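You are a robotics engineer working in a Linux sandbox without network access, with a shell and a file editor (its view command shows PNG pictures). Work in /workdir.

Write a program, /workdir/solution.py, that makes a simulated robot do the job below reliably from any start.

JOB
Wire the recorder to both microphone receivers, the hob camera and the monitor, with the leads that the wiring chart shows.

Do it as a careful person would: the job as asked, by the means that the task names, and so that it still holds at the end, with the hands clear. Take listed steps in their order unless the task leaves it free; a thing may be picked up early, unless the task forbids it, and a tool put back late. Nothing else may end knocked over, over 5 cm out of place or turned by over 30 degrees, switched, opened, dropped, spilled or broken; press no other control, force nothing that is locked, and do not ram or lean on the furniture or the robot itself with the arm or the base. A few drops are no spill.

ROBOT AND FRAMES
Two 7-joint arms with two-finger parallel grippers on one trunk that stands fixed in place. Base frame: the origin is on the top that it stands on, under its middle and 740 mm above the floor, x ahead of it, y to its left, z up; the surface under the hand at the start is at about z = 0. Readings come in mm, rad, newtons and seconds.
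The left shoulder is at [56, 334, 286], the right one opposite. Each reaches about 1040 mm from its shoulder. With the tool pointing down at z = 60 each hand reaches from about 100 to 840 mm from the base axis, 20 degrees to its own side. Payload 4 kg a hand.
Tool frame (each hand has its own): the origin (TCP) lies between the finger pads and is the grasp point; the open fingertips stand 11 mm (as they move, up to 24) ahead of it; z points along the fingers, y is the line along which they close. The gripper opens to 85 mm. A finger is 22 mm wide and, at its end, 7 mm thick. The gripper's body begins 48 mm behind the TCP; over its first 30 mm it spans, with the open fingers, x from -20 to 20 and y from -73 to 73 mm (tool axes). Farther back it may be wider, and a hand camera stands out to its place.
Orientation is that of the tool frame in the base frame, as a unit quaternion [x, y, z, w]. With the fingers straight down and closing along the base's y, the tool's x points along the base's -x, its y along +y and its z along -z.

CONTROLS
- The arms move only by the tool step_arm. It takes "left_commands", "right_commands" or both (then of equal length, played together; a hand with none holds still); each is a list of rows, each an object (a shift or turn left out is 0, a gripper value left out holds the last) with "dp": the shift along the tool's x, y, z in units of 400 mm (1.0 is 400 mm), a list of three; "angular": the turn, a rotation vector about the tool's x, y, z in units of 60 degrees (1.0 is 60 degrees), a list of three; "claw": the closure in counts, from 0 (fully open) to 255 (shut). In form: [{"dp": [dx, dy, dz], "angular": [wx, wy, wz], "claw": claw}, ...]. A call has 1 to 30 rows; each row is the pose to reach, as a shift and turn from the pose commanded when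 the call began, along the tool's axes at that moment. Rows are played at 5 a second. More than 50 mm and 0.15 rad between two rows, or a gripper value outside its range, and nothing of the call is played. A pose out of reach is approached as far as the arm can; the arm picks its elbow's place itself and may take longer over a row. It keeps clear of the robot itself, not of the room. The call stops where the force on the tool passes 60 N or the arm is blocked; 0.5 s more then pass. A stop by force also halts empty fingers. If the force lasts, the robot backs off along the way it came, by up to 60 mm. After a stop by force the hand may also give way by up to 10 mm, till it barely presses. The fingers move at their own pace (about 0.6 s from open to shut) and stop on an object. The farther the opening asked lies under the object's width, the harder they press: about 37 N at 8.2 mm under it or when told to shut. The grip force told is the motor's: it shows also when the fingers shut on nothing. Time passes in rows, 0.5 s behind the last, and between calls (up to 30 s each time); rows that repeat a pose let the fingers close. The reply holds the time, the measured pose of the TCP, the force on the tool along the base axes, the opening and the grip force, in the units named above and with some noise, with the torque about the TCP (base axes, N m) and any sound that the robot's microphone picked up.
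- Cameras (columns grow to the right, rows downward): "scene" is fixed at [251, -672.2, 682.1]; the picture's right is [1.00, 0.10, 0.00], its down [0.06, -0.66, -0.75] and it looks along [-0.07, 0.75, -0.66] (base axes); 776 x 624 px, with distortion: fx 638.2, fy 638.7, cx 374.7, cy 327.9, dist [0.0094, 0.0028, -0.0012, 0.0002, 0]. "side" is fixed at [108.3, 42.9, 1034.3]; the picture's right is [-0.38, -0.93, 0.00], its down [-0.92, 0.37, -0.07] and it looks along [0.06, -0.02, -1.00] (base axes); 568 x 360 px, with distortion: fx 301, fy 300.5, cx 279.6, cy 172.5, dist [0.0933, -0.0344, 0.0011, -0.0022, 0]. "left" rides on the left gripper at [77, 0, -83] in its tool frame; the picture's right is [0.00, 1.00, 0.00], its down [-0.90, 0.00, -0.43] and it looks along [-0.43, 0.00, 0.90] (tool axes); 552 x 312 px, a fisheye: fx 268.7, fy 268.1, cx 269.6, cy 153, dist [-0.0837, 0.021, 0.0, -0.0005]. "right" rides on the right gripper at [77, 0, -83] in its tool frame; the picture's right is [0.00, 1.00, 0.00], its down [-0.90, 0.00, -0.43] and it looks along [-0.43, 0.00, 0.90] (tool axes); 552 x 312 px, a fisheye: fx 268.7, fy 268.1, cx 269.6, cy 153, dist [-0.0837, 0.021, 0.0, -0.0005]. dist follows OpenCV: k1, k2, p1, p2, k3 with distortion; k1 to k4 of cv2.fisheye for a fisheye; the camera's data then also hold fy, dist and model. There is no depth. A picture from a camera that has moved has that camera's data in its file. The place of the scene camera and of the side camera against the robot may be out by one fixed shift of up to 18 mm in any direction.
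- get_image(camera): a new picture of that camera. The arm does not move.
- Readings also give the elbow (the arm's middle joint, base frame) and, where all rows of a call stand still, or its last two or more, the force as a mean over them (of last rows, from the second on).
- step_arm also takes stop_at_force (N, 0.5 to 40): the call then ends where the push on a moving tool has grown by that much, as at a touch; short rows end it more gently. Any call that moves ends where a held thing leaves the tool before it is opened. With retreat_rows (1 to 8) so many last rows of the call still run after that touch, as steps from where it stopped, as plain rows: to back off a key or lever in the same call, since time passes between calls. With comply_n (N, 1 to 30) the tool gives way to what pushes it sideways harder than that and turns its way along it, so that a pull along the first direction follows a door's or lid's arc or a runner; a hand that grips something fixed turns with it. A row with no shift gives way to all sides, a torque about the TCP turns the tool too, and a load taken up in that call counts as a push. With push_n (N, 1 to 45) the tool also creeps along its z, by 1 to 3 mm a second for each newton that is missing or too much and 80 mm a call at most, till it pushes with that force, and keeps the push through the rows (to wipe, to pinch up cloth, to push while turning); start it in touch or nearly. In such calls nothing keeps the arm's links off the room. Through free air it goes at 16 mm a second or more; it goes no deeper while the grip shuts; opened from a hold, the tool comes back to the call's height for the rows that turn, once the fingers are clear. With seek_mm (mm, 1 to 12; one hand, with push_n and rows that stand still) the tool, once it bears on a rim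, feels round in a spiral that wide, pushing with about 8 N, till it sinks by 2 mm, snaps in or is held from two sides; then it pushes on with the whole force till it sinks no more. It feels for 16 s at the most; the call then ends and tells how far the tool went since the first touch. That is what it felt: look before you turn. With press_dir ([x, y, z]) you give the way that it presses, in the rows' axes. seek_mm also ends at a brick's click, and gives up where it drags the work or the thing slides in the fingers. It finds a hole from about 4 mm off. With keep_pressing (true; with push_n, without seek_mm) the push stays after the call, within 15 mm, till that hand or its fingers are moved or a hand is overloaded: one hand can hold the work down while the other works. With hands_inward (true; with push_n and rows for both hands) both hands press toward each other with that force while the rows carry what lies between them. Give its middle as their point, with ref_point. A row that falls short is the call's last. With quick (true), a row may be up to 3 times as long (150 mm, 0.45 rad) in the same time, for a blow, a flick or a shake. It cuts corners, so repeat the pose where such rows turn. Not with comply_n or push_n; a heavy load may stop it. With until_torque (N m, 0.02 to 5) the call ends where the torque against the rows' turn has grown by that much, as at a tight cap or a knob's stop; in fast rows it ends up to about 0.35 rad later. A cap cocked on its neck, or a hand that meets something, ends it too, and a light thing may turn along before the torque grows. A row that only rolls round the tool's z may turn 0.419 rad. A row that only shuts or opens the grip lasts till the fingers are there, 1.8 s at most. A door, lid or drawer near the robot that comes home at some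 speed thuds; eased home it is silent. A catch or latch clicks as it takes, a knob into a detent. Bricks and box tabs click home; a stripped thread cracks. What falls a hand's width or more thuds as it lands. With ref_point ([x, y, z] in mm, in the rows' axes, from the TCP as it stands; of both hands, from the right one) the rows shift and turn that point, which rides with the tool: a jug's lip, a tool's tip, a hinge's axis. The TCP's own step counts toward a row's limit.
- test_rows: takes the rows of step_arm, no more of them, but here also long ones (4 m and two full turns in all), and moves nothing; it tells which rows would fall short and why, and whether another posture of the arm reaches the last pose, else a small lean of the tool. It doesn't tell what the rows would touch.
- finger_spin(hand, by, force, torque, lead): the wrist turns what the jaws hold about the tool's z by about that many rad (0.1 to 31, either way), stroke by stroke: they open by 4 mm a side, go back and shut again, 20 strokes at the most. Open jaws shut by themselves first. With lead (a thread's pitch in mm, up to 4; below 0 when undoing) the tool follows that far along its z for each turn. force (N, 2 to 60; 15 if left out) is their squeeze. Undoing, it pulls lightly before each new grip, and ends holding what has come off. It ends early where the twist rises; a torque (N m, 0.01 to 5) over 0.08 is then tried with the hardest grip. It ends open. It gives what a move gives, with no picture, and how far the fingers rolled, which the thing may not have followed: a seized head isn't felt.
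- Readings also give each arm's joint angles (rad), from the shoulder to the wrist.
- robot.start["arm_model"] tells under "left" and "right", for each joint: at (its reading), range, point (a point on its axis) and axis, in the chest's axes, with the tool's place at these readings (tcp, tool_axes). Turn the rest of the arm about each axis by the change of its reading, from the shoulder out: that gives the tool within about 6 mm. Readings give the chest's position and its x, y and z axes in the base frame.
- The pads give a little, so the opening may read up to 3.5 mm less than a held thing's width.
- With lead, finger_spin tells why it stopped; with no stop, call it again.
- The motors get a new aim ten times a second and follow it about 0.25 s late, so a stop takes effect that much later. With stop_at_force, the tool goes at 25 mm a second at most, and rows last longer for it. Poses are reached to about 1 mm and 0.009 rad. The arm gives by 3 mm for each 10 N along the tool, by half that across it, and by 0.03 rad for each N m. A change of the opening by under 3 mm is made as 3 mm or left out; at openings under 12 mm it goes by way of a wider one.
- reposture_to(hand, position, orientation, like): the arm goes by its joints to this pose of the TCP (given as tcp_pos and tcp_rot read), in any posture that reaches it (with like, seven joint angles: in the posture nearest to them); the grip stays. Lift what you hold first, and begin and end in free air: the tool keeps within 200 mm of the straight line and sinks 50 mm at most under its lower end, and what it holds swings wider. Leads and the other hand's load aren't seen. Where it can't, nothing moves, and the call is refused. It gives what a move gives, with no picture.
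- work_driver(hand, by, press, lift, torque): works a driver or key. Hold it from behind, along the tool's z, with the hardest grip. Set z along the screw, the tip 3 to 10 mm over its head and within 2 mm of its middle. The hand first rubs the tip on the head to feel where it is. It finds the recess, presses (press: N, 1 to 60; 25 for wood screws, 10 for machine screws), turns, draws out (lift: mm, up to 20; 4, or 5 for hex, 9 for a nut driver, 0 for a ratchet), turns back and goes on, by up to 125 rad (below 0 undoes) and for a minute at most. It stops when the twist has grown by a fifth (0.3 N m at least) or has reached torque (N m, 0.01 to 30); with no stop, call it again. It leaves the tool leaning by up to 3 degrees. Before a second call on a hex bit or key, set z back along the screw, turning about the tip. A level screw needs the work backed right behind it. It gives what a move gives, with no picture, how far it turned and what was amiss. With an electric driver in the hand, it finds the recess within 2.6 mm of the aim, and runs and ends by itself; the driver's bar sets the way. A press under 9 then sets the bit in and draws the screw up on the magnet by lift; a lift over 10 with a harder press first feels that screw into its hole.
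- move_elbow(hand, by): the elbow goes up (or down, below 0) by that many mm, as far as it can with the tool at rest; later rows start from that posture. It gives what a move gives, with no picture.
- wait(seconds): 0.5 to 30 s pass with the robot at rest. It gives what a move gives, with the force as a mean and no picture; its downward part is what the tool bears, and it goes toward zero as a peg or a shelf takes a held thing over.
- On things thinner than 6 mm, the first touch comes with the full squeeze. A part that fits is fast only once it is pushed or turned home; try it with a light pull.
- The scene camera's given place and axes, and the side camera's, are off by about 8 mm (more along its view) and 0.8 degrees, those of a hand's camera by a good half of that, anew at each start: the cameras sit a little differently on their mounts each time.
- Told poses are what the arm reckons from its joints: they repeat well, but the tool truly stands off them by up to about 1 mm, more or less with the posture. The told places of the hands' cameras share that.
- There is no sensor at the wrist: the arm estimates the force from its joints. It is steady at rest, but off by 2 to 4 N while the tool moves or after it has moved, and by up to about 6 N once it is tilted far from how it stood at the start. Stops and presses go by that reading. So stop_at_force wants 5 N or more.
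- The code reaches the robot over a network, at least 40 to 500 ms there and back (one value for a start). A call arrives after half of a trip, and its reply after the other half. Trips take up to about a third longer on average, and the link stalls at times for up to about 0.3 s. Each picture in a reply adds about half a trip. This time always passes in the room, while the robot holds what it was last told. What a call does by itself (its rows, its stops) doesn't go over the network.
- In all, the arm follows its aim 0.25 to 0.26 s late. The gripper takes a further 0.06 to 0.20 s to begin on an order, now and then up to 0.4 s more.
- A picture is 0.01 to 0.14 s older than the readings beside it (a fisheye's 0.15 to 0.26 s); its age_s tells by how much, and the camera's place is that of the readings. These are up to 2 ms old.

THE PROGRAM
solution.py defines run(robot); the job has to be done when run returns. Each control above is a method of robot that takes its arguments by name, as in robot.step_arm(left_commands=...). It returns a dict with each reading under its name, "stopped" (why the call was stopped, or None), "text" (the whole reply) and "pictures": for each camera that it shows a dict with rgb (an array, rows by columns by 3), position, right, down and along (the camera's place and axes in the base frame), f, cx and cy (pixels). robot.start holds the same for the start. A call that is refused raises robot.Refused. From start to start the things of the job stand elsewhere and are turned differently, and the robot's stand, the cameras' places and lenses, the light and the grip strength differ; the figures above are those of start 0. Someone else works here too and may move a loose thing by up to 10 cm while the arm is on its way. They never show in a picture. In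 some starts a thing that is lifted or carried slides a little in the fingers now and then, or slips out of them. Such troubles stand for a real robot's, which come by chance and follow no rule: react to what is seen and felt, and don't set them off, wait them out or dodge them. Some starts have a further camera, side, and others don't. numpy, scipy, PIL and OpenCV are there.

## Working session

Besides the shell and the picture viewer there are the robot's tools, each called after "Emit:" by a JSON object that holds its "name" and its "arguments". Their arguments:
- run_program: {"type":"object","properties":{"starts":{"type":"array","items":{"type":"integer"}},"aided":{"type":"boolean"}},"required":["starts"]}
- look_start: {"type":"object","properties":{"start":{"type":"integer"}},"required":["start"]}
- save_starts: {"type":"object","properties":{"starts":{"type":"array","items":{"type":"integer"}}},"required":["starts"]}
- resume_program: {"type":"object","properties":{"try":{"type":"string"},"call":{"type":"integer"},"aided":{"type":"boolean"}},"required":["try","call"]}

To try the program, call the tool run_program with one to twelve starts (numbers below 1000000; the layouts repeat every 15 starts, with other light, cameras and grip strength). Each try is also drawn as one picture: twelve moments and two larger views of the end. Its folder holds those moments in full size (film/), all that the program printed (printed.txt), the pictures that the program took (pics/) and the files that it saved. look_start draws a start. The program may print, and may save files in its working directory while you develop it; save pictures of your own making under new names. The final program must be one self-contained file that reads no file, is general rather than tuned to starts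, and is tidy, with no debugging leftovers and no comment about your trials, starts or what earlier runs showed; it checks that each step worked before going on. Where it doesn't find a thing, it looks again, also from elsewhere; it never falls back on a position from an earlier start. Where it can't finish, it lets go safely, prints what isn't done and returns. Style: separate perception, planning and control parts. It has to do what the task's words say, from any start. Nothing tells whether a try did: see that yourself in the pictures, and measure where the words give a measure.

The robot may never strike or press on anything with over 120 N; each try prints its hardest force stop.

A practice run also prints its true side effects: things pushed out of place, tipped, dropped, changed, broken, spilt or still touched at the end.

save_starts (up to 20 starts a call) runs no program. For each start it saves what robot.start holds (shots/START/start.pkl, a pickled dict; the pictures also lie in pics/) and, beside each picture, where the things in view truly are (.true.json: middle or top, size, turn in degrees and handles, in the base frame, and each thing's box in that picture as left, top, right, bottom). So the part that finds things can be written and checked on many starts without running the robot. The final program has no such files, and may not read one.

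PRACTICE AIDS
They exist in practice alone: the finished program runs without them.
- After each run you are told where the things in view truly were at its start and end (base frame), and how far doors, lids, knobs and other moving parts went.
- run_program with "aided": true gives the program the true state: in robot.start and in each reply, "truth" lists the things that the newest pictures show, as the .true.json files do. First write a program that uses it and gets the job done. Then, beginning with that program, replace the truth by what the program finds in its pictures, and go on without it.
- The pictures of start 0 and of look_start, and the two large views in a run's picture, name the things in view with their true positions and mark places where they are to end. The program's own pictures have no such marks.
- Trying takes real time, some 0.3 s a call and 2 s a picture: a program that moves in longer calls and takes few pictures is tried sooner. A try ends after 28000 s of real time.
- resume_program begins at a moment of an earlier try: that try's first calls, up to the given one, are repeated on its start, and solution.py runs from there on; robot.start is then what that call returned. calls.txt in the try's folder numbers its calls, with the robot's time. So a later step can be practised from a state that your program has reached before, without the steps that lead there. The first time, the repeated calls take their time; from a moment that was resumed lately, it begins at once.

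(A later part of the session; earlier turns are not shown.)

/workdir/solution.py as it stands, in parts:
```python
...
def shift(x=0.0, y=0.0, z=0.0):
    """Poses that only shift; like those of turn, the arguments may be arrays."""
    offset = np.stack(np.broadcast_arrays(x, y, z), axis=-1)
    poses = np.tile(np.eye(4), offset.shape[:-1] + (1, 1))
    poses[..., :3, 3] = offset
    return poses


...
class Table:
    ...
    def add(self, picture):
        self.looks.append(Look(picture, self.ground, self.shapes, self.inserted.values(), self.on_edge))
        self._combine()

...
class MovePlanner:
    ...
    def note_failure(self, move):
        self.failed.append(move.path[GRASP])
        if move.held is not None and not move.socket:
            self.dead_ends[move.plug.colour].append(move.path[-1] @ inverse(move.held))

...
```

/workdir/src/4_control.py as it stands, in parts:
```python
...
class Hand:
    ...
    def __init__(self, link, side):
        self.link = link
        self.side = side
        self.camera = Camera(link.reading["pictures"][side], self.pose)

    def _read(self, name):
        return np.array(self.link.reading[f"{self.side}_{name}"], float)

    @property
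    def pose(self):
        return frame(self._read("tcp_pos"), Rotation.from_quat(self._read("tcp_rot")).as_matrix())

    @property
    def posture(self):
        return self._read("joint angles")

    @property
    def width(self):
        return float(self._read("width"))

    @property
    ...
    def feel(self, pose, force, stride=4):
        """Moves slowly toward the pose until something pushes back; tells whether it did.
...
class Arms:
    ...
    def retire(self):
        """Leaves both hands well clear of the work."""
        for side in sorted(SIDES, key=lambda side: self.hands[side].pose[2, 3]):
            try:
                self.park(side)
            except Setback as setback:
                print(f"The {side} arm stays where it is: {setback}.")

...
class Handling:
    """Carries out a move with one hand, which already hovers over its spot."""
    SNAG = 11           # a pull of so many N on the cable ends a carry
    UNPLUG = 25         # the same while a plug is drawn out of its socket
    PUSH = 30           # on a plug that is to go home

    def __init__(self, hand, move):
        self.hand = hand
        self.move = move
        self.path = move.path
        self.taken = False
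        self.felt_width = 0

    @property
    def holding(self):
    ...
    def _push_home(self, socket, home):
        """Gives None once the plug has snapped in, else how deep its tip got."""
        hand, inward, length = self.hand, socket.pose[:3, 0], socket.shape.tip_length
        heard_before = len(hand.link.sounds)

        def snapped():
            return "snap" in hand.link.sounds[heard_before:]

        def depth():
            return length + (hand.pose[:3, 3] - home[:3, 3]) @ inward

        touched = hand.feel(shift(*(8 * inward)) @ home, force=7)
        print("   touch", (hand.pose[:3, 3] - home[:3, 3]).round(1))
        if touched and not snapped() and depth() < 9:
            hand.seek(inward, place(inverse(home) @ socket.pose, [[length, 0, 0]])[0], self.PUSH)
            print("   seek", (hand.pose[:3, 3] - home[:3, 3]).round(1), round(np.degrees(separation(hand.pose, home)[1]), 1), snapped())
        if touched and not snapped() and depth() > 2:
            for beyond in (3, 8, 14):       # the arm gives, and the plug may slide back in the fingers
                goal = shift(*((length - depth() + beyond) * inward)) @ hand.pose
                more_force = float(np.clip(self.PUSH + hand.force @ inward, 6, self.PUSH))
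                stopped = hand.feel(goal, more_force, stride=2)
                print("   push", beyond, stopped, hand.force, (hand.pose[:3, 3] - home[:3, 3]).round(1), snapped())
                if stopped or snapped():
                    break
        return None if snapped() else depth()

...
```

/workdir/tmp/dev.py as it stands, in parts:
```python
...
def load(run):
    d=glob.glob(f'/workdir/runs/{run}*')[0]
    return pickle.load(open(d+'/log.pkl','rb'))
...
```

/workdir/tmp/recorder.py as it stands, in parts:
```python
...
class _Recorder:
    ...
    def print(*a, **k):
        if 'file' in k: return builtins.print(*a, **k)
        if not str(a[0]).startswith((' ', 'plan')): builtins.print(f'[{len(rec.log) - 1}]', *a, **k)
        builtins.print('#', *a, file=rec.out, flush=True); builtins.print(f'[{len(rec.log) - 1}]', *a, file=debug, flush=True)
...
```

Emit:
{"name": "run_program", "arguments": {"starts": [82,84,85,90,92,96,101,104,110,113,118,132]}}

```text
start 82: the program ran to its end; ended at 834 s after 410 calls; force stops 0; side effects: none; picture: runs/027_start82/film.png
truly, at the start (base frame, mm): blue lead middle [267.0, 290.0, 3.0]; blue jack plug middle [257.0, 131.0, 8.0], turned 163.0 degrees; blue jack plug middle [210.0, 145.0, 8.0], turned 163.0 degrees; red lead middle [95.0, 147.0, 3.0]; red jack plug middle [177.0, 13.0, 8.0], turned -157.0 degrees; red jack plug middle [133.0, -6.0, 8.0], turned -157.0 degrees; yellow lead middle [284.0, -134.0, 3.0]; yellow video plug middle [301.0, 15.0, 6.0], turned 15.0 degrees; yellow video plug middle [255.0, 3.0, 6.0], turned 15.0 degrees; green lead middle [165.0, -275.0, 3.0]; green video plug middle [175.0, -128.0, 6.0], turned 6.0 degrees; green video plug middle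 [127.0, -133.0, 6.0], turned 6.0 degrees; wiring chart middle [605.0, 46.0, 178.0], turned -83.0 degrees
truly, at the end (base frame, mm): blue lead middle [182.0, 191.0, 20.0]; blue jack plug middle [313.0, 345.0, 42.0], turned -90.0 degrees; blue jack plug middle [313.0, 39.0, 42.0], turned -90.0 degrees; red lead middle [162.0, 158.0, 20.0]; red jack plug middle [313.0, 225.0, 42.0], turned -90.0 degrees; red jack plug middle [313.0, 87.0, 42.0], turned -90.0 degrees; yellow lead middle [178.0, -151.0, 22.0]; yellow video plug middle [302.0, -309.0, 43.0], turned -92.0 degrees; yellow video plug middle [302.0, -9.0, 42.0], turned -90.0 degrees; green lead middle [162.0, -130.0, 18.0]; green video plug middle [302.0, -185.0, 42.0], turned -90.0 degrees; green video plug middle [302.0, -57.0, 42.0], turned -90.0 degrees; press handle middle [380.0, 710.0, 12.0], turned -90.0 degrees; press spindle middle [380.0, 870.0, 56.0], turned -90.0 degrees
[410] All four leads are plugged in at both ends.

start 84: the program ran to its end; ended at 843 s after 452 calls; force stops 0; side effects: none; picture: runs/027_start84/film.png
truly, at the start (base frame, mm): blue lead middle [292.0, 335.0, 3.0]; blue jack plug middle [271.0, 176.0, 8.0], turned 149.0 degrees; blue jack plug middle [229.0, 201.0, 8.0], turned 149.0 degrees; red lead middle [23.0, 187.0, 3.0]; red jack plug middle [138.0, 79.0, 8.0], turned -142.0 degrees; red jack plug middle [100.0, 49.0, 8.0], turned -142.0 degrees; yellow lead middle [274.0, -301.0, 3.0]; yellow video plug middle [307.0, -157.0, 6.0], turned -4.0 degrees; yellow video plug middle [259.0, -154.0, 6.0], turned -4.0 degrees; green lead middle [224.0, -174.0, 3.0]; green video plug middle [225.0, -23.0, 6.0], turned 25.0 degrees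; green video plug middle [181.0, -44.0, 6.0], turned 25.0 degrees; wiring chart middle [622.0, 41.0, 178.0], turned -87.0 degrees
truly, at the end (base frame, mm): blue lead middle [183.0, 187.0, 18.0]; blue jack plug middle [313.0, 345.0, 42.0], turned -90.0 degrees; blue jack plug middle [313.0, 39.0, 42.0], turned -91.0 degrees; red lead middle [161.0, 158.0, 20.0]; red jack plug middle [312.0, 225.0, 42.0], turned -90.0 degrees; red jack plug middle [313.0, 87.0, 42.0], turned -90.0 degrees; yellow lead middle [180.0, -159.0, 22.0]; yellow video plug middle [302.0, -310.0, 42.0], turned -91.0 degrees; yellow video plug middle [302.0, -9.0, 42.0], turned -90.0 degrees; green lead middle [163.0, -106.0, 18.0]; green video plug middle [302.0, -185.0, 42.0], turned -90.0 degrees; green video plug middle [302.0, -57.0, 42.0], turned -90.0 degrees; press handle middle [380.0, 710.0, 12.0], turned -90.0 degrees; press spindle middle [380.0, 870.0, 56.0], turned -90.0 degrees
[452] All four leads are plugged in at both ends.

start 85: the program ran to its end; ended at 1129 s after 501 calls; force stops 0; side effects: none; picture: runs/027_start85/film.png
truly, at the start (base frame, mm): blue lead middle [327.0, 207.0, 36.0]; blue jack plug middle [275.0, 73.0, 8.0], turned 152.0 degrees; blue jack plug middle [231.0, 96.0, 7.0], turned 152.0 degrees; red lead middle [212.0, 319.0, 3.0]; red jack plug middle [158.0, 172.0, 8.0], turned 151.0 degrees; red jack plug middle [116.0, 195.0, 8.0], turned 151.0 degrees; yellow lead middle [214.0, -206.0, 3.0]; yellow video plug middle [281.0, -84.0, 6.0], turned -12.0 degrees; yellow video plug middle [241.0, -54.0, 6.0], turned -14.0 degrees; green lead middle [161.0, -238.0, 5.0]; green video plug middle [129.0,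 -93.0, 6.0], turned 20.0 degrees; green video plug middle [90.0, -111.0, 6.0], turned 16.0 degrees; wiring chart middle [604.0, 39.0, 178.0], turned -85.0 degrees
truly, at the end (base frame, mm): blue lead middle [182.0, 183.0, 23.0]; blue jack plug middle [313.0, 39.0, 42.0], turned 89.0 degrees; blue jack plug middle [311.0, 345.0, 42.0], turned 90.0 degrees; red lead middle [164.0, 168.0, 17.0]; red jack plug middle [313.0, 225.0, 42.0], turned -90.0 degrees; red jack plug middle [313.0, 87.0, 42.0], turned -90.0 degrees; yellow lead middle [180.0, -163.0, 22.0]; yellow video plug middle [302.0, -310.0, 42.0], turned -91.0 degrees; yellow video plug middle [302.0, -9.0, 42.0], turned -90.0 degrees; green lead middle [162.0, -129.0, 19.0]; green video plug middle [302.0, -185.0, 42.0], turned -91.0 degrees; green video plug middle [302.0, -57.0, 43.0], turned -90.0 degrees; press handle middle [380.0, 710.0, 12.0], turned -90.0 degrees
[173] The blue lead: the plug did not go home.
[412] The green lead: the fingers met something 5 mm too early.
[501] All four leads are plugged in at both ends.

start 90: the program ran to its end; ended at 832 s after 372 calls; force stops 0; side effects: none; picture: runs/027_start90/film.png
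truly, at the start (base frame, mm): blue lead middle [192.0, 317.0, 4.0]; blue jack plug middle [234.0, 172.0, 8.0], turned -178.0 degrees; blue jack plug middle [192.0, 154.0, 8.0], turned -175.0 degrees; red lead middle [153.0, 249.0, 3.0]; red jack plug middle [109.0, 97.0, 8.0], turned 155.0 degrees; red jack plug middle [66.0, 118.0, 8.0], turned 156.0 degrees; yellow lead middle [224.0, -139.0, 5.0]; yellow video plug middle [254.0, 4.0, 6.0], turned 0.0 degrees; yellow video plug middle [206.0, 9.0, 6.0], turned -7.0 degrees; green lead middle [191.0, -208.0, 3.0]; green video plug middle [120.0, -81.0, 6.0], turned 38.0 degrees; green video plug middle [87.0, -103.0, 6.0], turned 35.0 degrees; wiring chart middle [614.0, -50.0, 178.0], turned -94.0 degrees
truly, at the end (base frame, mm): blue lead middle [184.0, 202.0, 20.0]; blue jack plug middle [313.0, 345.0, 42.0], turned -90.0 degrees; blue jack plug middle [313.0, 39.0, 42.0], turned -91.0 degrees; red lead middle [161.0, 158.0, 20.0]; red jack plug middle [313.0, 225.0, 42.0], turned -90.0 degrees; red jack plug middle [313.0, 87.0, 42.0], turned -89.0 degrees; yellow lead middle [184.0, -174.0, 21.0]; yellow video plug middle [303.0, -310.0, 42.0], turned -90.0 degrees; yellow video plug middle [302.0, -10.0, 42.0], turned -87.0 degrees; green lead middle [161.0, -126.0, 22.0]; green video plug middle [302.0, -185.0, 42.0], turned -90.0 degrees; green video plug middle [303.0, -57.0, 42.0], turned -90.0 degrees; press handle middle [380.0, 710.0, 12.0], turned -90.0 degrees
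[372] All four leads are plugged in at both ends.

start 92: the program ran to its end; ended at 679 s after 340 calls; force stops 0; side effects: none; picture: runs/027_start92/film.png
truly, at the start (base frame, mm): blue lead middle [246.0, 285.0, 3.0]; blue jack plug middle [282.0, 131.0, 8.0], turned -176.0 degrees; blue jack plug middle [234.0, 128.0, 8.0], turned -176.0 degrees; red lead middle [103.0, 135.0, 3.0]; red jack plug middle [142.0, -17.0, 8.0], turned -174.0 degrees; red jack plug middle [95.0, -22.0, 8.0], turned -174.0 degrees; yellow lead middle [265.0, -191.0, 3.0]; yellow video plug middle [242.0, -44.0, 6.0], turned 25.0 degrees; yellow video plug middle [199.0, -64.0, 6.0], turned 25.0 degrees; green lead middle [175.0, -243.0, 3.0]; green video plug middle [124.0, -105.0, 6.0], turned 30.0 degrees; green video plug middle [82.0, -129.0, 6.0], turned 30.0 degrees; wiring chart middle [607.0, 3.0, 178.0], turned -85.0 degrees
truly, at the end (base frame, mm): blue lead middle [182.0, 193.0, 19.0]; blue jack plug middle [313.0, 345.0, 42.0], turned -90.0 degrees; blue jack plug middle [313.0, 39.0, 42.0], turned -90.0 degrees; red lead middle [162.0, 158.0, 20.0]; red jack plug middle [313.0, 225.0, 42.0], turned -90.0 degrees; red jack plug middle [313.0, 87.0, 42.0], turned -90.0 degrees; yellow lead middle [249.0, -188.0, 25.0]; yellow video plug middle [302.0, -310.0, 43.0], turned -90.0 degrees; yellow video plug middle [302.0, -9.0, 42.0], turned -90.0 degrees; green lead middle [161.0, -123.0, 21.0]; green video plug middle [302.0, -185.0, 42.0], turned -90.0 degrees; green video plug middle [302.0, -57.0, 42.0], turned -90.0 degrees
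[340] All four leads are plugged in at both ends.

start 96: the program ran to its end; ended at 1290 s after 581 calls; force stops 0; side effects: none; picture: runs/027_start96/film.png
truly, at the start (base frame, mm): blue lead middle [287.0, 547.0, 3.0]; blue jack plug middle [283.0, 387.0, 8.0], turned 162.0 degrees; blue jack plug middle [237.0, 402.0, 8.0], turned 162.0 degrees; red lead middle [102.0, 593.0, 3.0]; red jack plug middle [115.0, 436.0, 8.0], turned 176.0 degrees; red jack plug middle [67.0, 440.0, 8.0], turned 176.0 degrees; yellow lead middle [312.0, 138.0, 34.0]; yellow video plug middle [289.0, 271.0, 6.0], turned 21.0 degrees; yellow video plug middle [244.0, 254.0, 6.0], turned 21.0 degrees; green lead middle [172.0, 43.0, 3.0]; green video plug middle [168.0, 191.0, 6.0], turned 11.0 degrees; green video plug middle [121.0, 181.0, 6.0], turned 11.0 degrees; wiring chart middle [594.0, 253.0, 178.0], turned -101.0 degrees
truly, at the end (base frame, mm): blue lead middle [184.0, 499.0, 23.0]; blue jack plug middle [313.0, 339.0, 42.0], turned 90.0 degrees; blue jack plug middle [313.0, 645.0, 42.0], turned 90.0 degrees; red lead middle [171.0, 459.0, 21.0]; red jack plug middle [313.0, 387.0, 42.0], turned -90.0 degrees; red jack plug middle [313.0, 525.0, 42.0], turned -90.0 degrees; yellow lead middle [274.0, 121.0, 32.0]; yellow video plug middle [302.0, -11.0, 42.0], turned -88.0 degrees; yellow video plug middle [302.0, 291.0, 42.0], turned -90.0 degrees; green lead middle [161.0, 176.0, 19.0]; green video plug middle [302.0, 115.0, 41.0], turned -90.0 degrees; green video plug middle [302.0, 243.0, 42.0], turned -90.0 degrees
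[131] The blue lead: something lies in the place that was to be free.
[581] All four leads are plugged in at both ends.

start 101: the program ran to its end; ended at 1002 s after 526 calls; force stops 0; side effects: none; picture: runs/027_start101/film.png
truly, at the start (base frame, mm): blue lead middle [210.0, 534.0, 3.0]; blue jack plug middle [297.0, 404.0, 8.0], turned -158.0 degrees; blue jack plug middle [254.0, 381.0, 8.0], turned -154.0 degrees; red lead middle [176.0, 641.0, 4.0]; red jack plug middle [155.0, 483.0, 8.0], turned 166.0 degrees; red jack plug middle [108.0, 500.0, 8.0], turned 166.0 degrees; yellow lead middle [187.0, 156.0, 3.0]; yellow video plug middle [197.0, 292.0, 6.0], turned -12.0 degrees; yellow video plug middle [150.0, 302.0, 6.0], turned -12.0 degrees; green lead middle [95.0, -4.0, 3.0]; green video plug middle [154.0, 131.0, 6.0], turned -14.0 degrees; green video plug middle [108.0, 142.0, 6.0], turned -14.0 degrees; wiring chart middle [602.0, 414.0, 178.0], turned -93.0 degrees
truly, at the end (base frame, mm): blue lead middle [182.0, 493.0, 20.0]; blue jack plug middle [313.0, 645.0, 42.0], turned -90.0 degrees; blue jack plug middle [313.0, 339.0, 42.0], turned -90.0 degrees; red lead middle [161.0, 458.0, 21.0]; red jack plug middle [313.0, 525.0, 42.0], turned -90.0 degrees; red jack plug middle [313.0, 387.0, 42.0], turned -90.0 degrees; yellow lead middle [182.0, 132.0, 24.0]; yellow video plug middle [302.0, -10.0, 42.0], turned -90.0 degrees; yellow video plug middle [302.0, 291.0, 42.0], turned -90.0 degrees; green lead middle [162.0, 166.0, 18.0]; green video plug middle [302.0, 115.0, 42.0], turned -90.0 degrees; green video plug middle [302.0, 243.0, 42.0], turned -90.0 degrees
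[526] All four leads are plugged in at both ends.

start 104: the program ran to its end; ended at 1078 s after 492 calls; force stops 0; side effects: none; picture: runs/027_start104/film.png
truly, at the start (base frame, mm): blue lead middle [286.0, 117.0, 4.0]; blue jack plug middle [290.0, -43.0, 8.0], turned 160.0 degrees; blue jack plug middle [245.0, -26.0, 8.0], turned 160.0 degrees; red lead middle [255.0, 255.0, 3.0]; red jack plug middle [275.0, 99.0, 8.0], turned 179.0 degrees; red jack plug middle [227.0, 100.0, 8.0], turned 179.0 degrees; yellow lead middle [243.0, -272.0, 3.0]; yellow video plug middle [291.0, -132.0, 6.0], turned -9.0 degrees; yellow video plug middle [244.0, -125.0, 6.0], turned -9.0 degrees; green lead middle [73.0, -162.0, 3.0]; green video plug middle [150.0, -36.0, 6.0], turned -22.0 degrees; green video plug middle [105.0, -18.0, 6.0], turned -22.0 degrees; wiring chart middle [618.0, 26.0, 178.0], turned -88.0 degrees
truly, at the end (base frame, mm): blue lead middle [181.0, 190.0, 21.0]; blue jack plug middle [313.0, 345.0, 42.0], turned -90.0 degrees; blue jack plug middle [313.0, 39.0, 42.0], turned -90.0 degrees; red lead middle [186.0, 203.0, 21.0]; red jack plug middle [313.0, 225.0, 42.0], turned -90.0 degrees; red jack plug middle [312.0, 87.0, 42.0], turned -90.0 degrees; yellow lead middle [181.0, -163.0, 19.0]; yellow video plug middle [302.0, -310.0, 42.0], turned -91.0 degrees; yellow video plug middle [302.0, -9.0, 42.0], turned -89.0 degrees; green lead middle [161.0, -122.0, 21.0]; green video plug middle [302.0, -185.0, 42.0], turned -90.0 degrees; green video plug middle [302.0, -57.0, 42.0], turned -90.0 degrees
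[136] The red lead: the fingers hold 3.6 mm instead of 15.0 mm.
[492] All four leads are plugged in at both ends.

start 110: the program ran to its end; ended at 985 s after 434 calls; force stops 0; side effects: none; picture: runs/027_start110/film.png
truly, at the start (base frame, mm): blue lead middle [295.0, 595.0, 3.0]; blue jack plug middle [293.0, 435.0, 8.0], turned 154.0 degrees; blue jack plug middle [250.0, 456.0, 8.0], turned 154.0 degrees; red lead middle [62.0, 622.0, 3.0]; red jack plug middle [134.0, 482.0, 8.0], turned -161.0 degrees; red jack plug middle [89.0, 467.0, 8.0], turned -161.0 degrees; yellow lead middle [221.0, 170.0, 3.0]; yellow video plug middle [230.0, 317.0, 6.0], turned 6.0 degrees; yellow video plug middle [182.0, 312.0, 6.0], turned 6.0 degrees; green lead middle [117.0, 90.0, 3.0]; green video plug middle [120.0, 237.0, 6.0], turned 9.0 degrees; green video plug middle [72.0, 230.0, 6.0], turned 9.0 degrees; wiring chart middle [605.0, 251.0, 178.0], turned -72.0 degrees
truly, at the end (base frame, mm): blue lead middle [185.0, 482.0, 22.0]; blue jack plug middle [313.0, 645.0, 42.0], turned -90.0 degrees; blue jack plug middle [313.0, 339.0, 42.0], turned -90.0 degrees; red lead middle [162.0, 464.0, 19.0]; red jack plug middle [312.0, 525.0, 42.0], turned -90.0 degrees; red jack plug middle [313.0, 387.0, 42.0], turned -90.0 degrees; yellow lead middle [182.0, 133.0, 22.0]; yellow video plug middle [302.0, -10.0, 42.0], turned -90.0 degrees; yellow video plug middle [302.0, 291.0, 42.0], turned -89.0 degrees; green lead middle [161.0, 174.0, 22.0]; green video plug middle [302.0, 115.0, 43.0], turned -90.0 degrees; green video plug middle [302.0, 243.0, 42.0], turned -90.0 degrees
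[434] All four leads are plugged in at both ends.

start 113: the program ran to its end; ended at 940 s after 488 calls; force stops 0; side effects: none; picture: runs/027_start113/film.png
truly, at the start (base frame, mm): blue lead middle [154.0, 580.0, 7.0]; blue jack plug middle [237.0, 446.0, 7.0], turned 33.0 degrees; blue jack plug middle [194.0, 435.0, 8.0], turned 12.0 degrees; red lead middle [120.0, 591.0, 4.0]; red jack plug middle [143.0, 438.0, 7.0], turned -178.0 degrees; red jack plug middle [94.0, 433.0, 7.0], turned -178.0 degrees; yellow lead middle [276.0, 44.0, 3.0]; yellow video plug middle [256.0, 193.0, 6.0], turned 27.0 degrees; yellow video plug middle [213.0, 171.0, 6.0], turned 27.0 degrees; green lead middle [112.0, 178.0, 3.0]; green video plug middle [211.0, 287.0, 6.0], turned -33.0 degrees; green video plug middle [171.0, 313.0, 6.0], turned -33.0 degrees; wiring chart middle [604.0, 220.0, 178.0], turned -96.0 degrees
truly, at the end (base frame, mm): blue lead middle [200.0, 493.0, 31.0]; blue jack plug middle [313.0, 645.0, 42.0], turned 90.0 degrees; blue jack plug middle [313.0, 339.0, 42.0], turned 90.0 degrees; red lead middle [161.0, 459.0, 22.0]; red jack plug middle [313.0, 525.0, 42.0], turned -90.0 degrees; red jack plug middle [313.0, 387.0, 42.0], turned -90.0 degrees; yellow lead middle [181.0, 146.0, 21.0]; yellow video plug middle [302.0, -9.0, 42.0], turned -91.0 degrees; yellow video plug middle [302.0, 291.0, 42.0], turned -89.0 degrees; green lead middle [161.0, 177.0, 21.0]; green video plug middle [302.0, 115.0, 42.0], turned -90.0 degrees; green video plug middle [302.0, 243.0, 43.0], turned -90.0 degrees
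[488] All four leads are plugged in at both ends.

start 118: the program ran to its end; ended at 658 s after 328 calls; force stops 0; side effects: none; picture: runs/027_start118/film.png
truly, at the start (base frame, mm): blue lead middle [202.0, 238.0, 5.0]; blue jack plug middle [256.0, 99.0, 7.0], turned -176.0 degrees; blue jack plug middle [206.0, 73.0, 7.0], turned -171.0 degrees; red lead middle [155.0, 249.0, 4.0]; red jack plug middle [110.0, 98.0, 7.0], turned 160.0 degrees; red jack plug middle [68.0, 118.0, 7.0], turned 154.0 degrees; yellow lead middle [262.0, -185.0, 3.0]; yellow video plug middle [261.0, -35.0, 6.0], turned 16.0 degrees; yellow video plug middle [215.0, -49.0, 6.0], turned 16.0 degrees; green lead middle [183.0, -171.0, 3.0]; green video plug middle [165.0, -24.0, 6.0], turned 17.0 degrees; green video plug middle [119.0, -38.0, 6.0], turned 17.0 degrees; wiring chart middle [575.0, -31.0, 178.0], turned -90.0 degrees
truly, at the end (base frame, mm): blue lead middle [218.0, 219.0, 25.0]; blue jack plug middle [313.0, 345.0, 42.0], turned -90.0 degrees; blue jack plug middle [313.0, 39.0, 42.0], turned -90.0 degrees; red lead middle [166.0, 182.0, 22.0]; red jack plug middle [313.0, 225.0, 42.0], turned -90.0 degrees; red jack plug middle [313.0, 87.0, 42.0], turned -90.0 degrees; yellow lead middle [182.0, -170.0, 21.0]; yellow video plug middle [302.0, -310.0, 42.0], turned -90.0 degrees; yellow video plug middle [302.0, -10.0, 42.0], turned -88.0 degrees; green lead middle [161.0, -124.0, 21.0]; green video plug middle [302.0, -185.0, 42.0], turned -90.0 degrees; green video plug middle [302.0, -57.0, 42.0], turned -90.0 degrees; press handle middle [380.0, 710.0, 12.0], turned -90.0 degrees; press spindle middle [380.0, 870.0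, 56.0], turned -90.0 degrees
[328] All four leads are plugged in at both ends.

start 132: the program ran to its end; ended at 812 s after 383 calls; force stops 0; side effects: none; picture: runs/027_start132/film.png
truly, at the start (base frame, mm): blue lead middle [280.0, 240.0, 3.0]; blue jack plug middle [258.0, 81.0, 8.0], turned 152.0 degrees; blue jack plug middle [215.0, 103.0, 8.0], turned 152.0 degrees; red lead middle [141.0, 96.0, 3.0]; red jack plug middle [256.0, -12.0, 8.0], turned -142.0 degrees; red jack plug middle [218.0, -42.0, 8.0], turned -142.0 degrees; yellow lead middle [292.0, -257.0, 3.0]; yellow video plug middle [298.0, -106.0, 6.0], turned 20.0 degrees; yellow video plug middle [252.0, -122.0, 6.0], turned 20.0 degrees; green lead middle [148.0, -242.0, 3.0]; green video plug middle [142.0, -95.0, 6.0], turned 12.0 degrees; green video plug middle [95.0, -105.0, 6.0], turned 12.0 degrees; wiring chart middle [604.0, 53.0, 178.0], turned -95.0 degrees
truly, at the end (base frame, mm): blue lead middle [183.0, 188.0, 20.0]; blue jack plug middle [313.0, 345.0, 42.0], turned -90.0 degrees; blue jack plug middle [313.0, 39.0, 42.0], turned -90.0 degrees; red lead middle [162.0, 158.0, 20.0]; red jack plug middle [313.0, 225.0, 42.0], turned -90.0 degrees; red jack plug middle [313.0, 87.0, 42.0], turned -90.0 degrees; yellow lead middle [194.0, -166.0, 21.0]; yellow video plug middle [302.0, -310.0, 42.0], turned -90.0 degrees; yellow video plug middle [302.0, -9.0, 42.0], turned -89.0 degrees; green lead middle [179.0, -146.0, 24.0]; green video plug middle [302.0, -185.0, 42.0], turned -90.0 degrees; green video plug middle [302.0, -57.0, 42.0], turned -90.0 degrees; press handle middle [380.0, 710.0, 12.0], turned -90.0 degrees;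 press spindle middle [380.0, 870.0, 56.0], turned -90.0 degrees
[383] All four leads are plugged in at both ends.
```

```bash
cd /workdir/runs && for r in 85 84 104 110; do echo == $r; grep -e "  ->" -e push -e seek -e touch -e "in hand" -e inspect 027_start$r/debug.txt | sed -E 's/ plug\[.*-> / -> /; s/ +/ /g' | awk '/->/{j=($0~/red|blue/)} j' | head -44 | tr '\n' ';' | sed -E 's/;\[[0-9]+\] ->/\n->/g; s/;\[[0-9]+\]/;/g' | cut -c1-420; echo; done; grep -h "   push" 027_*/debug.txt | sed -E 's/^\[[0-9]+\] +push//; s/ +/ /g' | tr '\n' ';' | cut -c1-3000
```

```text
== 85
[74] -> 7.5 l blue body -> [260. 21.] h-18
-> 2.2 r blue body -> MIC 2 h0; in hand 0.5; touch [-11.3 -0.4 -0.1]; push 3 False [ 0.3 -4.1 -1.8] [-8.7 -0.5 -0.3] False; push 8 False [ 1.3 -2.7 -2.7] [ 0.7 -0.4 -1.2] False; push 14 False [ 1.8 -1.8 -1. ] [ 4.3 -0.5 -0.8] True; inspect MIC 2 0.5
-> 5.5 r blue body -> HOST h0; in hand 0.5; touch [-7.2 -0.7 -1.2]; push 3 False [ 0.6 -0.6 -4.2] [-7.1 -1.2 -0.9] False; push 8 False [-0.6 -4.4 -5.1] [-6.7 -1.3 -0.5] False; push 14 False [ 1.9 -3.6 -3.7] [ 2.5 -0.9 -1. ] False; touch [-18.9 -0.2 -0.2]; push 3 False [ 0.8 -3.9 0.4] [-12. -0.3 -0.9] False; push 8 False [ 1.5 -3.4 -1.1] [-11.1 -0.5 -1. ] False; push 14 False [ 3. -3.6 -2.9] [-9.7 -0.4 -1. ] False; to
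-> 1.0 r blue body -> HOST h0; in hand -0.5; touch [-12.2 -0.8 -1. ]; push 3 False [ 3.7 -2.6 -1.4] [-9.4 -0.6 -0.4] False; push 8 False [ 2.6 -2.6 -3.2] [-7.4 -0.8 -0.2] False; push 14 False [ 2.7 -2.5 -1.8] [ 2.3 -0.5 -0.5] True; inspect HOST 1.0
-> 0.7 r red body -> CHEF h0; in hand -0.5; touch [-13.1 -0.4 -1.1]; push 3 False [ 0.3 -2.7 -4. ] [-8.7 -1.1 -0.4] False; push 8 False [-0.3 -4.5 -2.6] [-7.3 -1. -0.4] False; push 14 False [ 1.4 -3.8 -2.7] [ 3.4 -0.6 -0.9] True; inspect CHEF -0.5
-> 8.9 l red pin -> [169. 123.] h-105
-> 0.7 r red body -> MIC 1 h0; in hand 0.5; touch [-14.7 -0.7 -0.9]; push 3 False [ 3.1 -1.8 -4.6] [-8.5 -0.4 -0.2] False; push 8 False [ 4.4 -2.8 -4.5] [ 0.1 -0.5 -0.4] False; push 14 False [ 4.9 -3.9 -1.3] [ 2.5 -0.5 -0.2] True; inspect MIC 1 -0.0;

== 84
[72] -> 3.6 r blue body -> HOST h0; in hand -1.5; touch [-17.1 -0.7 -0.8]; push 3 False [-2.3 -2.2 -0.8] [-8.6 -0.7 -0.2] False; push 8 False [-4.2 -3.9 0.2] [-7.7 -0.9 -0.3] False; push 14 False [-0.3 -1.4 -1.8] [ 2.4 -0.4 -0.3] True; inspect HOST -1.0
-> 1.0 r blue body -> MIC 2 h0; in hand 0.5; touch [-10.7 0.1 -0.4]; push 3 False [-1.5 0.2 -1.5] [-9.1 0.1 -0.2] False; push 8 False [-0.7 0.5 -1.2] [ 1.7 0.1 -0.9] True; inspect MIC 2 -0.0
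-> 0.9 r red body -> CHEF h0; in hand -2.0; touch [-12.1 0.1 -0.6]; push 3 False [ 3.9 -0.2 -3.5] [-10.4 -0.3 -0.6] False; push 8 False [ 2.7 0. -4.3] [-7.8 -0.4 -0.3] False; push 14 False [ 4.4 0.3 -2.8] [ 2.6 -0.3 -0.6] True; inspect CHEF -0.0
-> 6.7 r red cable -> [146. 137.] h-68
-> 0.6 r red body -> MIC 1 h0; in hand -1.5; touch [-13.7 -0. -0.7]; push 3 False [ 3.1 4.1 -2.5] [-8.8 0.1 -0.3] False; push 8 False [ 1.1 1.6 -1.9] [-1.4 0.2 -0.2] False; push 14 False [ 3.5 2.2 -3. ] [ 2.3 -0. -0.2] True; inspect MIC 1 -0.0;

== 104
[72] -> 10.3 l blue body -> MIC 2 h180; in hand 0.5; touch [-15.1 0.1 -0.8]; push 3 False [ 4. 0. -4.5] [-4.5 0.3 -0.8] False; push 8 False [ 4.6 0.5 -3.9] [-4.2 0.6 -0.7] False; push 14 False [ 4.3 -1.5 -3.9] [ 1.2 0.4 -0.6] True; inspect MIC 2 -0.0
-> 11.2 r red body -> CHEF h-0
-> 9.5 r red body -> MIC 1 h-0; in hand -1.0; touch [-10.6 0.3 -0.4]; push 3 False [-0.1 -1.3 0.1] [-3.1 0.4 -1.1] False; push 8 False [ 1.6 0.5 -0.1] [ 0.5 0.6 -0.8] True; inspect MIC 1 1.0
-> 6.6 r red cable -> [179. 199.] h-47
-> 2.1 r red body -> CHEF h-0; in hand -0.5; touch [-13.9 -0.1 -1. ]; push 3 False [ 1.8 -0.3 -3. ] [-10.3 -0.3 -0.6] False; push 8 False [ 1.9 0. -3.7] [-10.1 -0.3 -0.3] False; push 14 False [ 1.5 -1. -3.2] [ 1.9 0.1 -0.6] True; inspect CHEF 0.5
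-> 16.1 r blue cable -> [211. 237.] h-86
-> 2.8 r blue body -> HOST h-0; in hand 0.5; touch [-14.3 -0.7 -1.2]; push 3 False [ 2.5 -0.9 -2.9] [-11.5 -0.4 -0.7] False; push 8 False [ 3.6 -2.7 -4.9] [-10.6 -0.5 -0.5] False; push 14 False [ 2. -3.4 -3.4] [ 1.1 -0.2 -1.2] True; inspect HOST 1.5; inspect CAMERA 1.0; inspect MONITOR -0.0; inspect MON 1.0; inspect CAM 1.5; inspect MIC 2 1.0; inspect MIC 1 1.5; inspect CHEF 1.0; inspect HOST 1.0;

== 110
[85] -> 3.1 l blue body -> HOST h-180; in hand 2.0; touch [-23.6 0.3 -0.2]; seek [-0.7 0. -1.1] 2.1 True; inspect HOST -0.5
-> 4.3 l blue body -> MIC 2 h0; in hand -0.5; touch [-21.6 0.1 -0.5]; seek [ 1.9 0.3 -0.7] 1.8 True; inspect MIC 2 -0.0
-> 6.4 l red body -> CHEF h0; in hand -1.0; touch [-13.1 0.5 -0.1]; push 3 False [ 3.7 2.6 -1.4] [-3.3 -0.2 -0.8] False; push 8 False [ 4. 1.9 -0.5] [ 2.1 0.1 -0.5] True; inspect CHEF 1.5
-> 7.5 l red body -> [116. 602.] h-76
-> 4.0 l red body -> MIC 1 h0; in hand 0.5; touch [-14.6 -0.2 -1.2]; push 3 False [-9.9 3.6 0.4] [-1.6 -0.2 -1.1] False; push 8 False [-10.2 4.4 -1.8] [ 2.6 -0.1 -0.7] True; inspect MIC 1 0.5;

 3 False [ 3.4 3. -4. ] [-6.9 0.2 -0.3] False; 8 False [ 3.1 2.5 -3.3] [ 1. 0.6 -0.4] False; 14 False [ 4.5 1.9 -3.3] [ 3.8 0.5 -0.3] True; 3 False [-1.5 0.2 -1.6] [-9. -0.2 -0.8] False; 8 False [-1.9 -0.9 -1.5] [-8.7 -0. -0.5] False; 14 False [-1.3 -0.4 -1.7] [ 2. 0.4 -0.9] True; 3 False [-9. 4.6 -0.5] [-1.5 0.1 -0.6] False; 8 False [-9.8 4.3 -2.4] [ 1.8 0.2 -0.6] True; 3 False [ 4. 0. -4.5] [-4.5 0.3 -0.8] False; 8 False [ 4.6 0.5 -3.9] [-4.2 0.6 -0.7] False; 14 False [ 4.3 -1.5 -3.9] [ 1.2 0.4 -0.6] True; 3 False [-0.1 -1.3 0.1] [-3.1 0.4 -1.1] False; 8 False [ 1.6 0.5 -0.1] [ 0.5 0.6 -0.8] True; 3 False [ 1.8 -0.3 -3. ] [-10.3 -0.3 -0.6] False; 8 False [ 1.9 0. -3.7] [-10.1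 -0.3 -0.3] False; 14 False [ 1.5 -1. -3.2] [ 1.9 0.1 -0.6] True; 3 False [ 2.5 -0.9 -2.9] [-11.5 -0.4 -0.7] False; 8 False [ 3.6 -2.7 -4.9] [-10.6 -0.5 -0.5] False; 14 False [ 2. -3.4 -3.4] [ 1.1 -0.2 -1.2] True; 3 False [ 3.7 2.6 -1.4] [-3.3 -0.2 -0.8] False; 8 False [ 4. 1.9 -0.5] [ 2.1 0.1 -0.5] True; 3 False [-9.9 3.6 0.4] [-1.6 -0.2 -1.1] False; 8 False [-10.2 4.4 -1.8] [ 2.6 -0.1 -0.7] True; 3 False [ 1.3 -0.3 -0.6] [-2.7 -0.3 -0.4] False; 8 False [ 1.5 -1.1 -1. ] [ 0.5 -0.2 -0.3] True; 3 False [-12.1 -5.8 -0.9] [-1.8 -0.3 -1. ] False; 8 False [-24.3 -5.1 2.9] [ 3.4 -0.4 -1.1] True; 3 False [ 6.6 -0.4 -2.7] [-2. 0.5 -0.5] False; 8 False [ 5.1 0.4 -1.9] [ 2.5 0. -0.3] True; 3 False [ 2.7 0.9 -2.1] [-3.5 -0.1 -1.1] False; 8 False [ 3.5 1.4 -3.7] [ 0.9 -0.2 -1.1] True; 3 False [ 3.3 2.4 -4.1] [-11.4 -0.1 -0.4] False; 8 False [ 2.7 0.8 -3.3] [-9.7 0. -0.3] False; 14 False [ 3.3 2.2 -3.8] [ 2.1 0.2 -0.7] True; 3 False [ 3. -0.1 0.2] [-9.9 -0.2 -0.7] False; 8 False [ 3.3 0.9 -1.3] [-2.2 -0. -1.2] False; 14 False [ 3.9 1.9 -1.9] [ 1.6 -0.3 -0.6] True; 3 False [-1.2 -2.2 -2.6] [-2.7 -0.7 -1.3] False; 8 False [ 1.5 -2.9 -1.3] [-0.1 -1.2 -1. ] True; 3 False [ 2.9 -3.7 -1.9] [-9.7 -1. -0.8] False; 8 False [ 3.6 -2.8 -1.9] [-8.7 -1.4 -0.1] False; 14 False [ 4. -2. -2.1] [ 2.7 -1.2 -1. ] True; 3 False [ 2.3 -1.8 -2.9] [-7.5 -0.7 -0.8] False; 8 False [ 3.2 -2.4 -4.5] [-7.4 -0.8 -0.5] False; 14 False [ 1.4 -2.3 -4.1] [ 3.6 -0.9 -0.7] True; 3 False [ 3. 1.2 -1.5] [-10.3 0.2 -0.4] False; 8 False [ 1.4 1. -2.3] [-9.8 0.4 -0.2] False; 14 False [ 4.5 1. -2.6] [ 2.1 0.4 -0.2] True; 3 False [ 4.7 -0.4 -3.1] [-11. 0.1 -0.5] False; 8 False [ 5.5 -2.9 -1.1] [-1.3 0.3 -0.7] False; 14 False [ 5.1 -0.9 -3.5] [ 0.9 0.1 -0.7] True; 3 False [ 1.7 0. -2.3] [-8.4 0.1 -0.5] False; 8 False [ 4. 1.4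 -2.2] [-0.1 -0.2 -0.4] False; 14 False [ 3.2 0.9 -2.6] [ 3. 0.1 -0.5] True; 3 False [-2.3 -2.2 -0.8] [-8.6 -0.7 -0.2] False; 8 False [-4.2 -3.9 0.2] [-7.7 -0.9 -0.3] False; 14 False [-0.3 -1.4 -1.8] [ 2.4 -0.4 -0.3] True; 3 False [-1.5 0.2 -1.5] [-9.1 0.1 -0.2] False; 8 False [-0.7 0.5 -1.2] [ 1.7 0.1 -0.9] True; 3 False [ 3.9 -0.2 -3.5] [-10.4 -0.3 -0.6] False; 8 False [ 2.7 0. -4.3] [-7.8 -0.4 -0.3] False; 14 False [ 4.4 0.3 -2.8] [ 2.6 -0.3 -0.6] True; 3 False [ 3.1 4.1 -2.5] [-8.8 0.1 -0.3] False; 8 Fal
```

```bash
cd /workdir/runs && awk '/in hand/{c++} c==3' 027_start85/trace.txt | head -16 | cut -c1-170; awk '/in hand/{c++} c==1' 027_start110/trace.txt | head -0; python - <<'E'
import pickle,glob,re,numpy as np
# final forces and shortfalls of all pushes with stop_at_force >= 20
out=[]
for d in sorted(glob.glob('027_*')):
    L=pickle.load(open(d+'/log.pkl','rb'))
    for i,(n,kw,r) in enumerate(L):
        if n=='step_arm' and kw.get('stop_at_force',0)>=15:
            s='left' if 'left_commands' in kw else 'right'; prev=[x for x in L[:i] if isinstance(x[2],dict) and 'clock' in x[2]][-1][2]
            asked=np.linalg.norm(kw[s+'_commands'][-1]['dp'])*400; went=r[s+'_tcp_pos'][0]-prev[s+'_tcp_pos'][0]
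            out.append((round(asked-went,1),round(-r[s+'_wrist_force'][0]),bool(r['stopped']),'snap' in str(r.get('heard'))))
print('snap',sorted(o[:3] for o in out if o[3]))
print('none',sorted(o[:3] for o in out if not o[3])[::3])
E
```

```text
#    in hand -0.5
194 step_a r 435.9  {'stop_at_force': 7} [283.8, 340.4, 59.4] [3.7, 1.7, -1.1] 14.9 {'stopped in row 10 (right hand)': 'the force on the tool changed by as much as was as
#    touch [-12.2  -0.8  -1. ]
195 step_a r 438.5  {'stop_at_force': 30.0} [287.4, 340.6, 59.9] [-7.8, -6.7, 0.4] 14.9  
196 step_a r 439.7   [286.6, 340.6, 60.0] [3.7, -2.6, -1.4] 14.9  
#    push 3 False [ 3.7 -2.6 -1.4] [-9.4 -0.6 -0.4] False
197 step_a r 442.5  {'stop_at_force': 30.0} [288.6, 340.6, 60.2] [-13.1, -9.7, -0.4] 14.9  
198 step_a r 443.6   [288.6, 340.4, 60.2] [2.6, -2.6, -3.2] 14.9  
#    push 8 False [ 2.6 -2.6 -3.2] [-7.4 -0.8 -0.2] False
199 step_a r 446.9  {'stop_at_force': 30.0} [298.2, 340.8, 59.8] [-7.9, -8.6, 2.0] 14.9  
200 step_a r 448.1   [298.3, 340.7, 59.9] [2.7, -2.5, -1.8] 14.9 {'heard': 'snap'} 
#    push 14 False [ 2.7 -2.5 -1.8] [ 2.3 -0.5 -0.5] True
201 step_a r 450.1   [298.3, 340.7, 59.9] [0.4, -0.6, 1.0] 26.4  
202 step_a r 451.9   [281.2, 335.2, 125.6] [0.1, -0.9, -0.2] 26.4  
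203 step_a r 453.6   [280.9, 335.2, 126.1] [0.3, -0.9, -0.9] 45.5  
204 repost r 456.3   [317.1, 346.4, 147.6] [0.0, -1.4, -1.7] 45.5  
snap [(np.float64(4.6), 24, False), (np.float64(5.3), 24, False), (np.float64(5.4), 24, False), (np.float64(5.6), 8, False), (np.float64(5.8), 25, False), (np.float64(5.9), 9, False), (np.float64(6.1), 26, False), (np.float64(6.3), 11, False), (np.float64(6.3), 20, False), (np.float64(6.6), 26, False), (np.float64(6.9), 11, False), (np.float64(7.5), 13, False), (np.float64(7.6), 12, False), (np.float64(8.1), 14, False), (np.float64(9.7), 16, False), (np.float64(10.2), 15, False), (np.float64(10.4), 14, False), (np.float64(10.7), 11, False), (np.float64(10.9), 12, False), (np.float64(11.0), 15, False), (np.float64(11.2), 10, False), (np.float64(11.3), 14, False), (np.float64(11.4), 14, False), (np.float64(11.5), 11, False), (np.float64(11.6), 11, False), (np.float64(11.6), 13, False), (np.float64(11.9), 10, False), (np.float64(12.0), 9, False), (np.float64(12.0), 14, False), (np.float64(12.1), 9, False), (np.float64(12.1), 12, False), (np.float64(12.5), 13, False), (np.float64(12.5), 15, False), (np.float64(12.7), 16, False), (np.float64(12.8), 11, False), (np.float64(13.1), 15, False)]
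none [(np.float64(3.9), 11, False), (np.float64(4.7), 11, False), (np.float64(5.0), 9, False), (np.float64(6.0), 19, False), (np.float64(6.8), 8, False), (np.float64(8.1), 11, False), (np.float64(8.6), 13, False), (np.float64(9.3), 10, False), (np.float64(10.1), 10, False), (np.float64(10.2), 13, False), (np.float64(11.3), 16, False), (np.float64(11.5), 18, False), (np.float64(11.6), 14, False), (np.float64(11.8), 15, False), (np.float64(12.1), 15, False), (np.float64(12.3), 11, False), (np.float64(13.3), 11, False), (np.float64(13.8), 12, False), (np.float64(14.6), 14, False), (np.float64(15.2), 20, False), (np.float64(15.8), 18, False), (np.float64(16.6), 19, False), (np.float64(17.9), 18, False), (np.float64(19.1), 18, False), (np.float64(24.8), 23, False)]
```

```bash
cd /workdir && python - <<'E'
def sub(f,a,b,n=1):
    s=open(f).read(); assert s.count(a)==n,(f,a,s.count(a)); open(f,'w').write(s.replace(a,b))
f='src/4_control.py'
sub(f,'''    @property
    def force(self):
        return self._read("wrist_force")

''','')
s=open(f).read(); a=s.index('            for beyond in (3, 8, 14):'); b=s.index('        return None if snapped() else depth()')
s=s[:a]+'''            hand.feel(shift(*((length - depth() + self.GIVE) * inward)) @ hand.pose, self.PUSH, stride=2)
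            print("   push", (hand.pose[:3, 3] - home[:3, 3]).round(1), snapped())
'''+s[b:]
open(f,'w').write(s)
sub(f,'''    PUSH = 30           # on a plug that is to go home
''','''    PUSH = 30           # on a plug that is to go home
    GIVE = 35           # the arm may have to aim so many mm beyond home to push that hard
''')
E
rm -rf src_v6 && cp -r src src_v6     # last version with the debugging prints
sed -i -E '/^\s+print\("(   |plan|  ->)/d' src/4_control.py src/5_job.py
sed -i 's/        except Setback as setback:\n            self.planner/XX/' src/5_job.py
python - <<'E'
import re
f='/workdir/src/5_job.py'; s=open(f).read()
s=s.replace('''        except Setback as setback:
            self.planner.note_failure(move)''','''        except Setback:
            self.planner.note_failure(move)''')
open(f,'w').write(s)
E
./build.sh; grep -n "print(" solution.py; python -m pyflakes solution.py 2>&1 | head; awk 'length>120' solution.py | wc -l; awk 'length>120{print FILENAME":"FNR": "length}' src/*.py | tr '\n' ' '
python - <<'E'
import re,ast
s=open('/workdir/solution.py').read(); t=ast.parse(s); names=set()
for n in ast.walk(t):
    if isinstance(n,(ast.FunctionDef,ast.ClassDef)): names.add(n.name)
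    if isinstance(n,ast.Name) and isinstance(n.ctx,ast.Store): names.add(n.id)
    if isinstance(n,ast.Attribute) and isinstance(n.ctx,ast.Store): names.add(n.attr)
    if isinstance(n,ast.arg): names.add(n.arg)
print('\nonce:',[n for n in names if len(re.findall(r'\b'+n+r'\b',s))<2])
for fn in ast.walk(t):
    if isinstance(fn,ast.FunctionDef):
        st={n.id for n in ast.walk(fn) if isinstance(n,ast.Name) and isinstance(n.ctx,ast.Store)}|{a.arg for a in fn.args.args}
        ld={n.id for n in ast.walk(fn) if isinstance(n,ast.Name) and isinstance(n.ctx,ast.Load)}
        if st-ld-{'_','self'}: print(fn.name,st-ld-{'_'})
E
```

```text
2282 solution.py
1911:                print(f"The {side} arm stays where it is: {setback}.")
1929:                print(f"No look with the {side} hand: {setback}.")
2233:            print(f"On letting go, {setback}.")
2248:                print(f"The {colour} lead: {setback}.")
2275:        print(f"Stopped: {setback}.")
2280:        print(f"Not done: no plug is home in {', '.join(missing)}.")
2282:        print("All four leads are plugged in at both ends.")
python3.13: No module named pyflakes
28
src/2b_plugs.py:164: 121 src/2b_plugs.py:165: 121 src/2b_plugs.py:285: 126 src/2b_plugs.py:355: 127 src/2b_plugs.py:362: 123 src/2b_plugs.py:392: 121 src/3a_arm.py:14: 122 src/3a_arm.py:193: 121 src/3a_arm.py:212: 128 src/3c_moves.py:169: 121 src/3c_moves.py:280: 121 src/3c_moves.py:308: 125 src/3c_moves.py:342: 126 src/3c_moves.py:380: 124 src/3c_moves.py:450: 124 src/3c_moves.py:469: 123 src/3c_moves.py:473: 121 src/3c_moves.py:490: 127 src/3c_moves.py:504: 122 src/3c_moves.py:556: 122 src/3c_moves.py:570: 125 src/3c_moves.py:577: 122 src/4_control.py:56: 122 src/4_control.py:119: 122 src/4_control.py:168: 123 src/4_control.py:252: 126 src/4_control.py:284: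 124 src/5_job.py:101: 125 
once: ['__getattr__', '__len__']
```

```bash
cd /workdir && cp solution.py tmp/before_wrap.py && awk 'length>120{print FILENAME":"FNR":"$0}' src/*.py
```

```text
src/2b_plugs.py:164:    front = share(BODY_HALF - np.arange(0.5, 5), (-2, 0, 2), top) - share(BODY_HALF + np.arange(0.5, 5), (-2, 0, 2), top)
src/2b_plugs.py:165:    back = share(np.arange(0.5, 5) - BODY_HALF, (-1, 0, 1), 4.5) - share(-BODY_HALF - np.arange(0.5, 5), (-1, 0, 1), 4.5)
src/2b_plugs.py:285:    """What is known of the leads: the plugs in sockets, and from the looks since the last move the loose plugs and cables."""
src/2b_plugs.py:355:        for plug in sorted((plug for look in self.looks for plug in look.plugs), key=lambda plug: (not plug.sure, plug.doubt)):
src/2b_plugs.py:362:            self.cables[colour] = np.vstack([np.empty((0, 3)), *(self._locate_cable(look, images) for look in self.looks)])
src/2b_plugs.py:392:            off = np.minimum(lying.query(points[-1] + ways[:, None] * np.arange(3, 13, 1.5)[:, None])[0], 5).mean(axis=1)
src/3a_arm.py:14:    (7.5, 3.5, 0.5, 20, 3.6), (0, 3.5, 0.5, 20, 3.6), (7.5, 3.7, 0.5, 13, 3.8), (6.5, 5, 0.5, 4, 5), (5, 10, 0.5, -12, 9),
src/3a_arm.py:193:        self.margins = [block(0, max(sideways) + 1230, 130, 2000, 1000), block(0, min(sideways) - 1230, 130, 2000, 1000)]
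src/3a_arm.py:212:        points = np.concatenate([arm.link_points(posture), place(arm.pose(posture), shift(z=[-230, -150, -70, -20])[:, :3, 3])])
src/3c_moves.py:169:        """Grasps of a video plug between its tip and a rear corner, beside the sleeve; they need no room at its side."""
src/3c_moves.py:280:        return [*way[:index[best] + 1], over[best], down[best]] if np.isfinite(costs[best]) else [*way, move.path[GRASP]]
src/3c_moves.py:308:        return plug.colour in self.crossed and (plug.place - self._loose_twin(plug).place) @ self.crossed[plug.colour][0] > 0
src/3c_moves.py:342:        least = np.min([gap(plug_blocks(twin.shape, twin.pose), body - share * dragged, radii) for share in (0.5, 1)], axis=0)
src/3c_moves.py:380:        """Poses of a held plug that gets clear, rises, and swings to the goal on a line that may bulge; adds their cost."""
src/3c_moves.py:450:                + np.interp(poses[:, 0, 3], (20, 50, 90), (20, 4, 0)) + 0.8 * np.maximum(np.abs(heading_of(poses)) - 1.6, 0)
src/3c_moves.py:469:        goals = shift(x, plug.place[1] + y, plug.shape.height / 2 + 2 * on_edge) @ turn("z", heading_of(plug.pose) + swing)
src/3c_moves.py:473:            places["cost"] = places.cost + np.maximum(330 - np.linalg.norm(goals[:, :2, 3] - twin.place, axis=1), 0) / 60
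src/3c_moves.py:490:        moved = np.maximum(drawn - 20, 0) * back + np.interp(length, (80, 130, 190), (0.95, 0.8, 0.4)) * (pulls - drawn * back)
src/3c_moves.py:504:        options["cost"] = (self.DETOUR + options.cost + rating[options.row, options.choice] + length[options.choice] / 150
src/3c_moves.py:556:        options["cost"] = options.cost + np.interp(arm.reach_margin(options.path[:, GRASP:]).min(axis=1), (0, 20), (2, 0))
src/3c_moves.py:570:        tried["cost"] = np.where(sound, tried.cost + shortfall(arm.joint_margin(steps).min(axis=1), 0.15, 0.45, 1.2), np.inf)
src/3c_moves.py:577:            self.best = Move(tried.cost[0] + self._out_of_turn(plug), side, tried.posture[0], option.path, option.opening,
src/4_control.py:56:        return Picture(self.link.ask("get_image", camera=self.side)["pictures"][self.side]["rgb"], self.camera, self.pose)
src/4_control.py:119:                stopped = self.link.act("reposture_to", hand=self.side, position=pose[:3, 3].tolist(), like=like.tolist(),
src/4_control.py:168:        posture = self.router.best_posture(side, self.hands[side].posture, poses, costs, self._obstacle(opposite(side)))[1]
src/4_control.py:252:        self.hand.glide(self.path[GRASP + 1:-1], stride=22, stop_at_force=self.UNPLUG if self.move.plug.socket else self.SNAG)
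src/4_control.py:284:            hand.glide([shift(*(-(depth + 8) * seat[:3, 0])) @ jammed, shift(*(-stand_off * seat[:3, 0])) @ home], stride=6)
src/5_job.py:101:        """Looks down from both sides of where the lead's plugs were last seen, then from elsewhere, then along its cable."""
```

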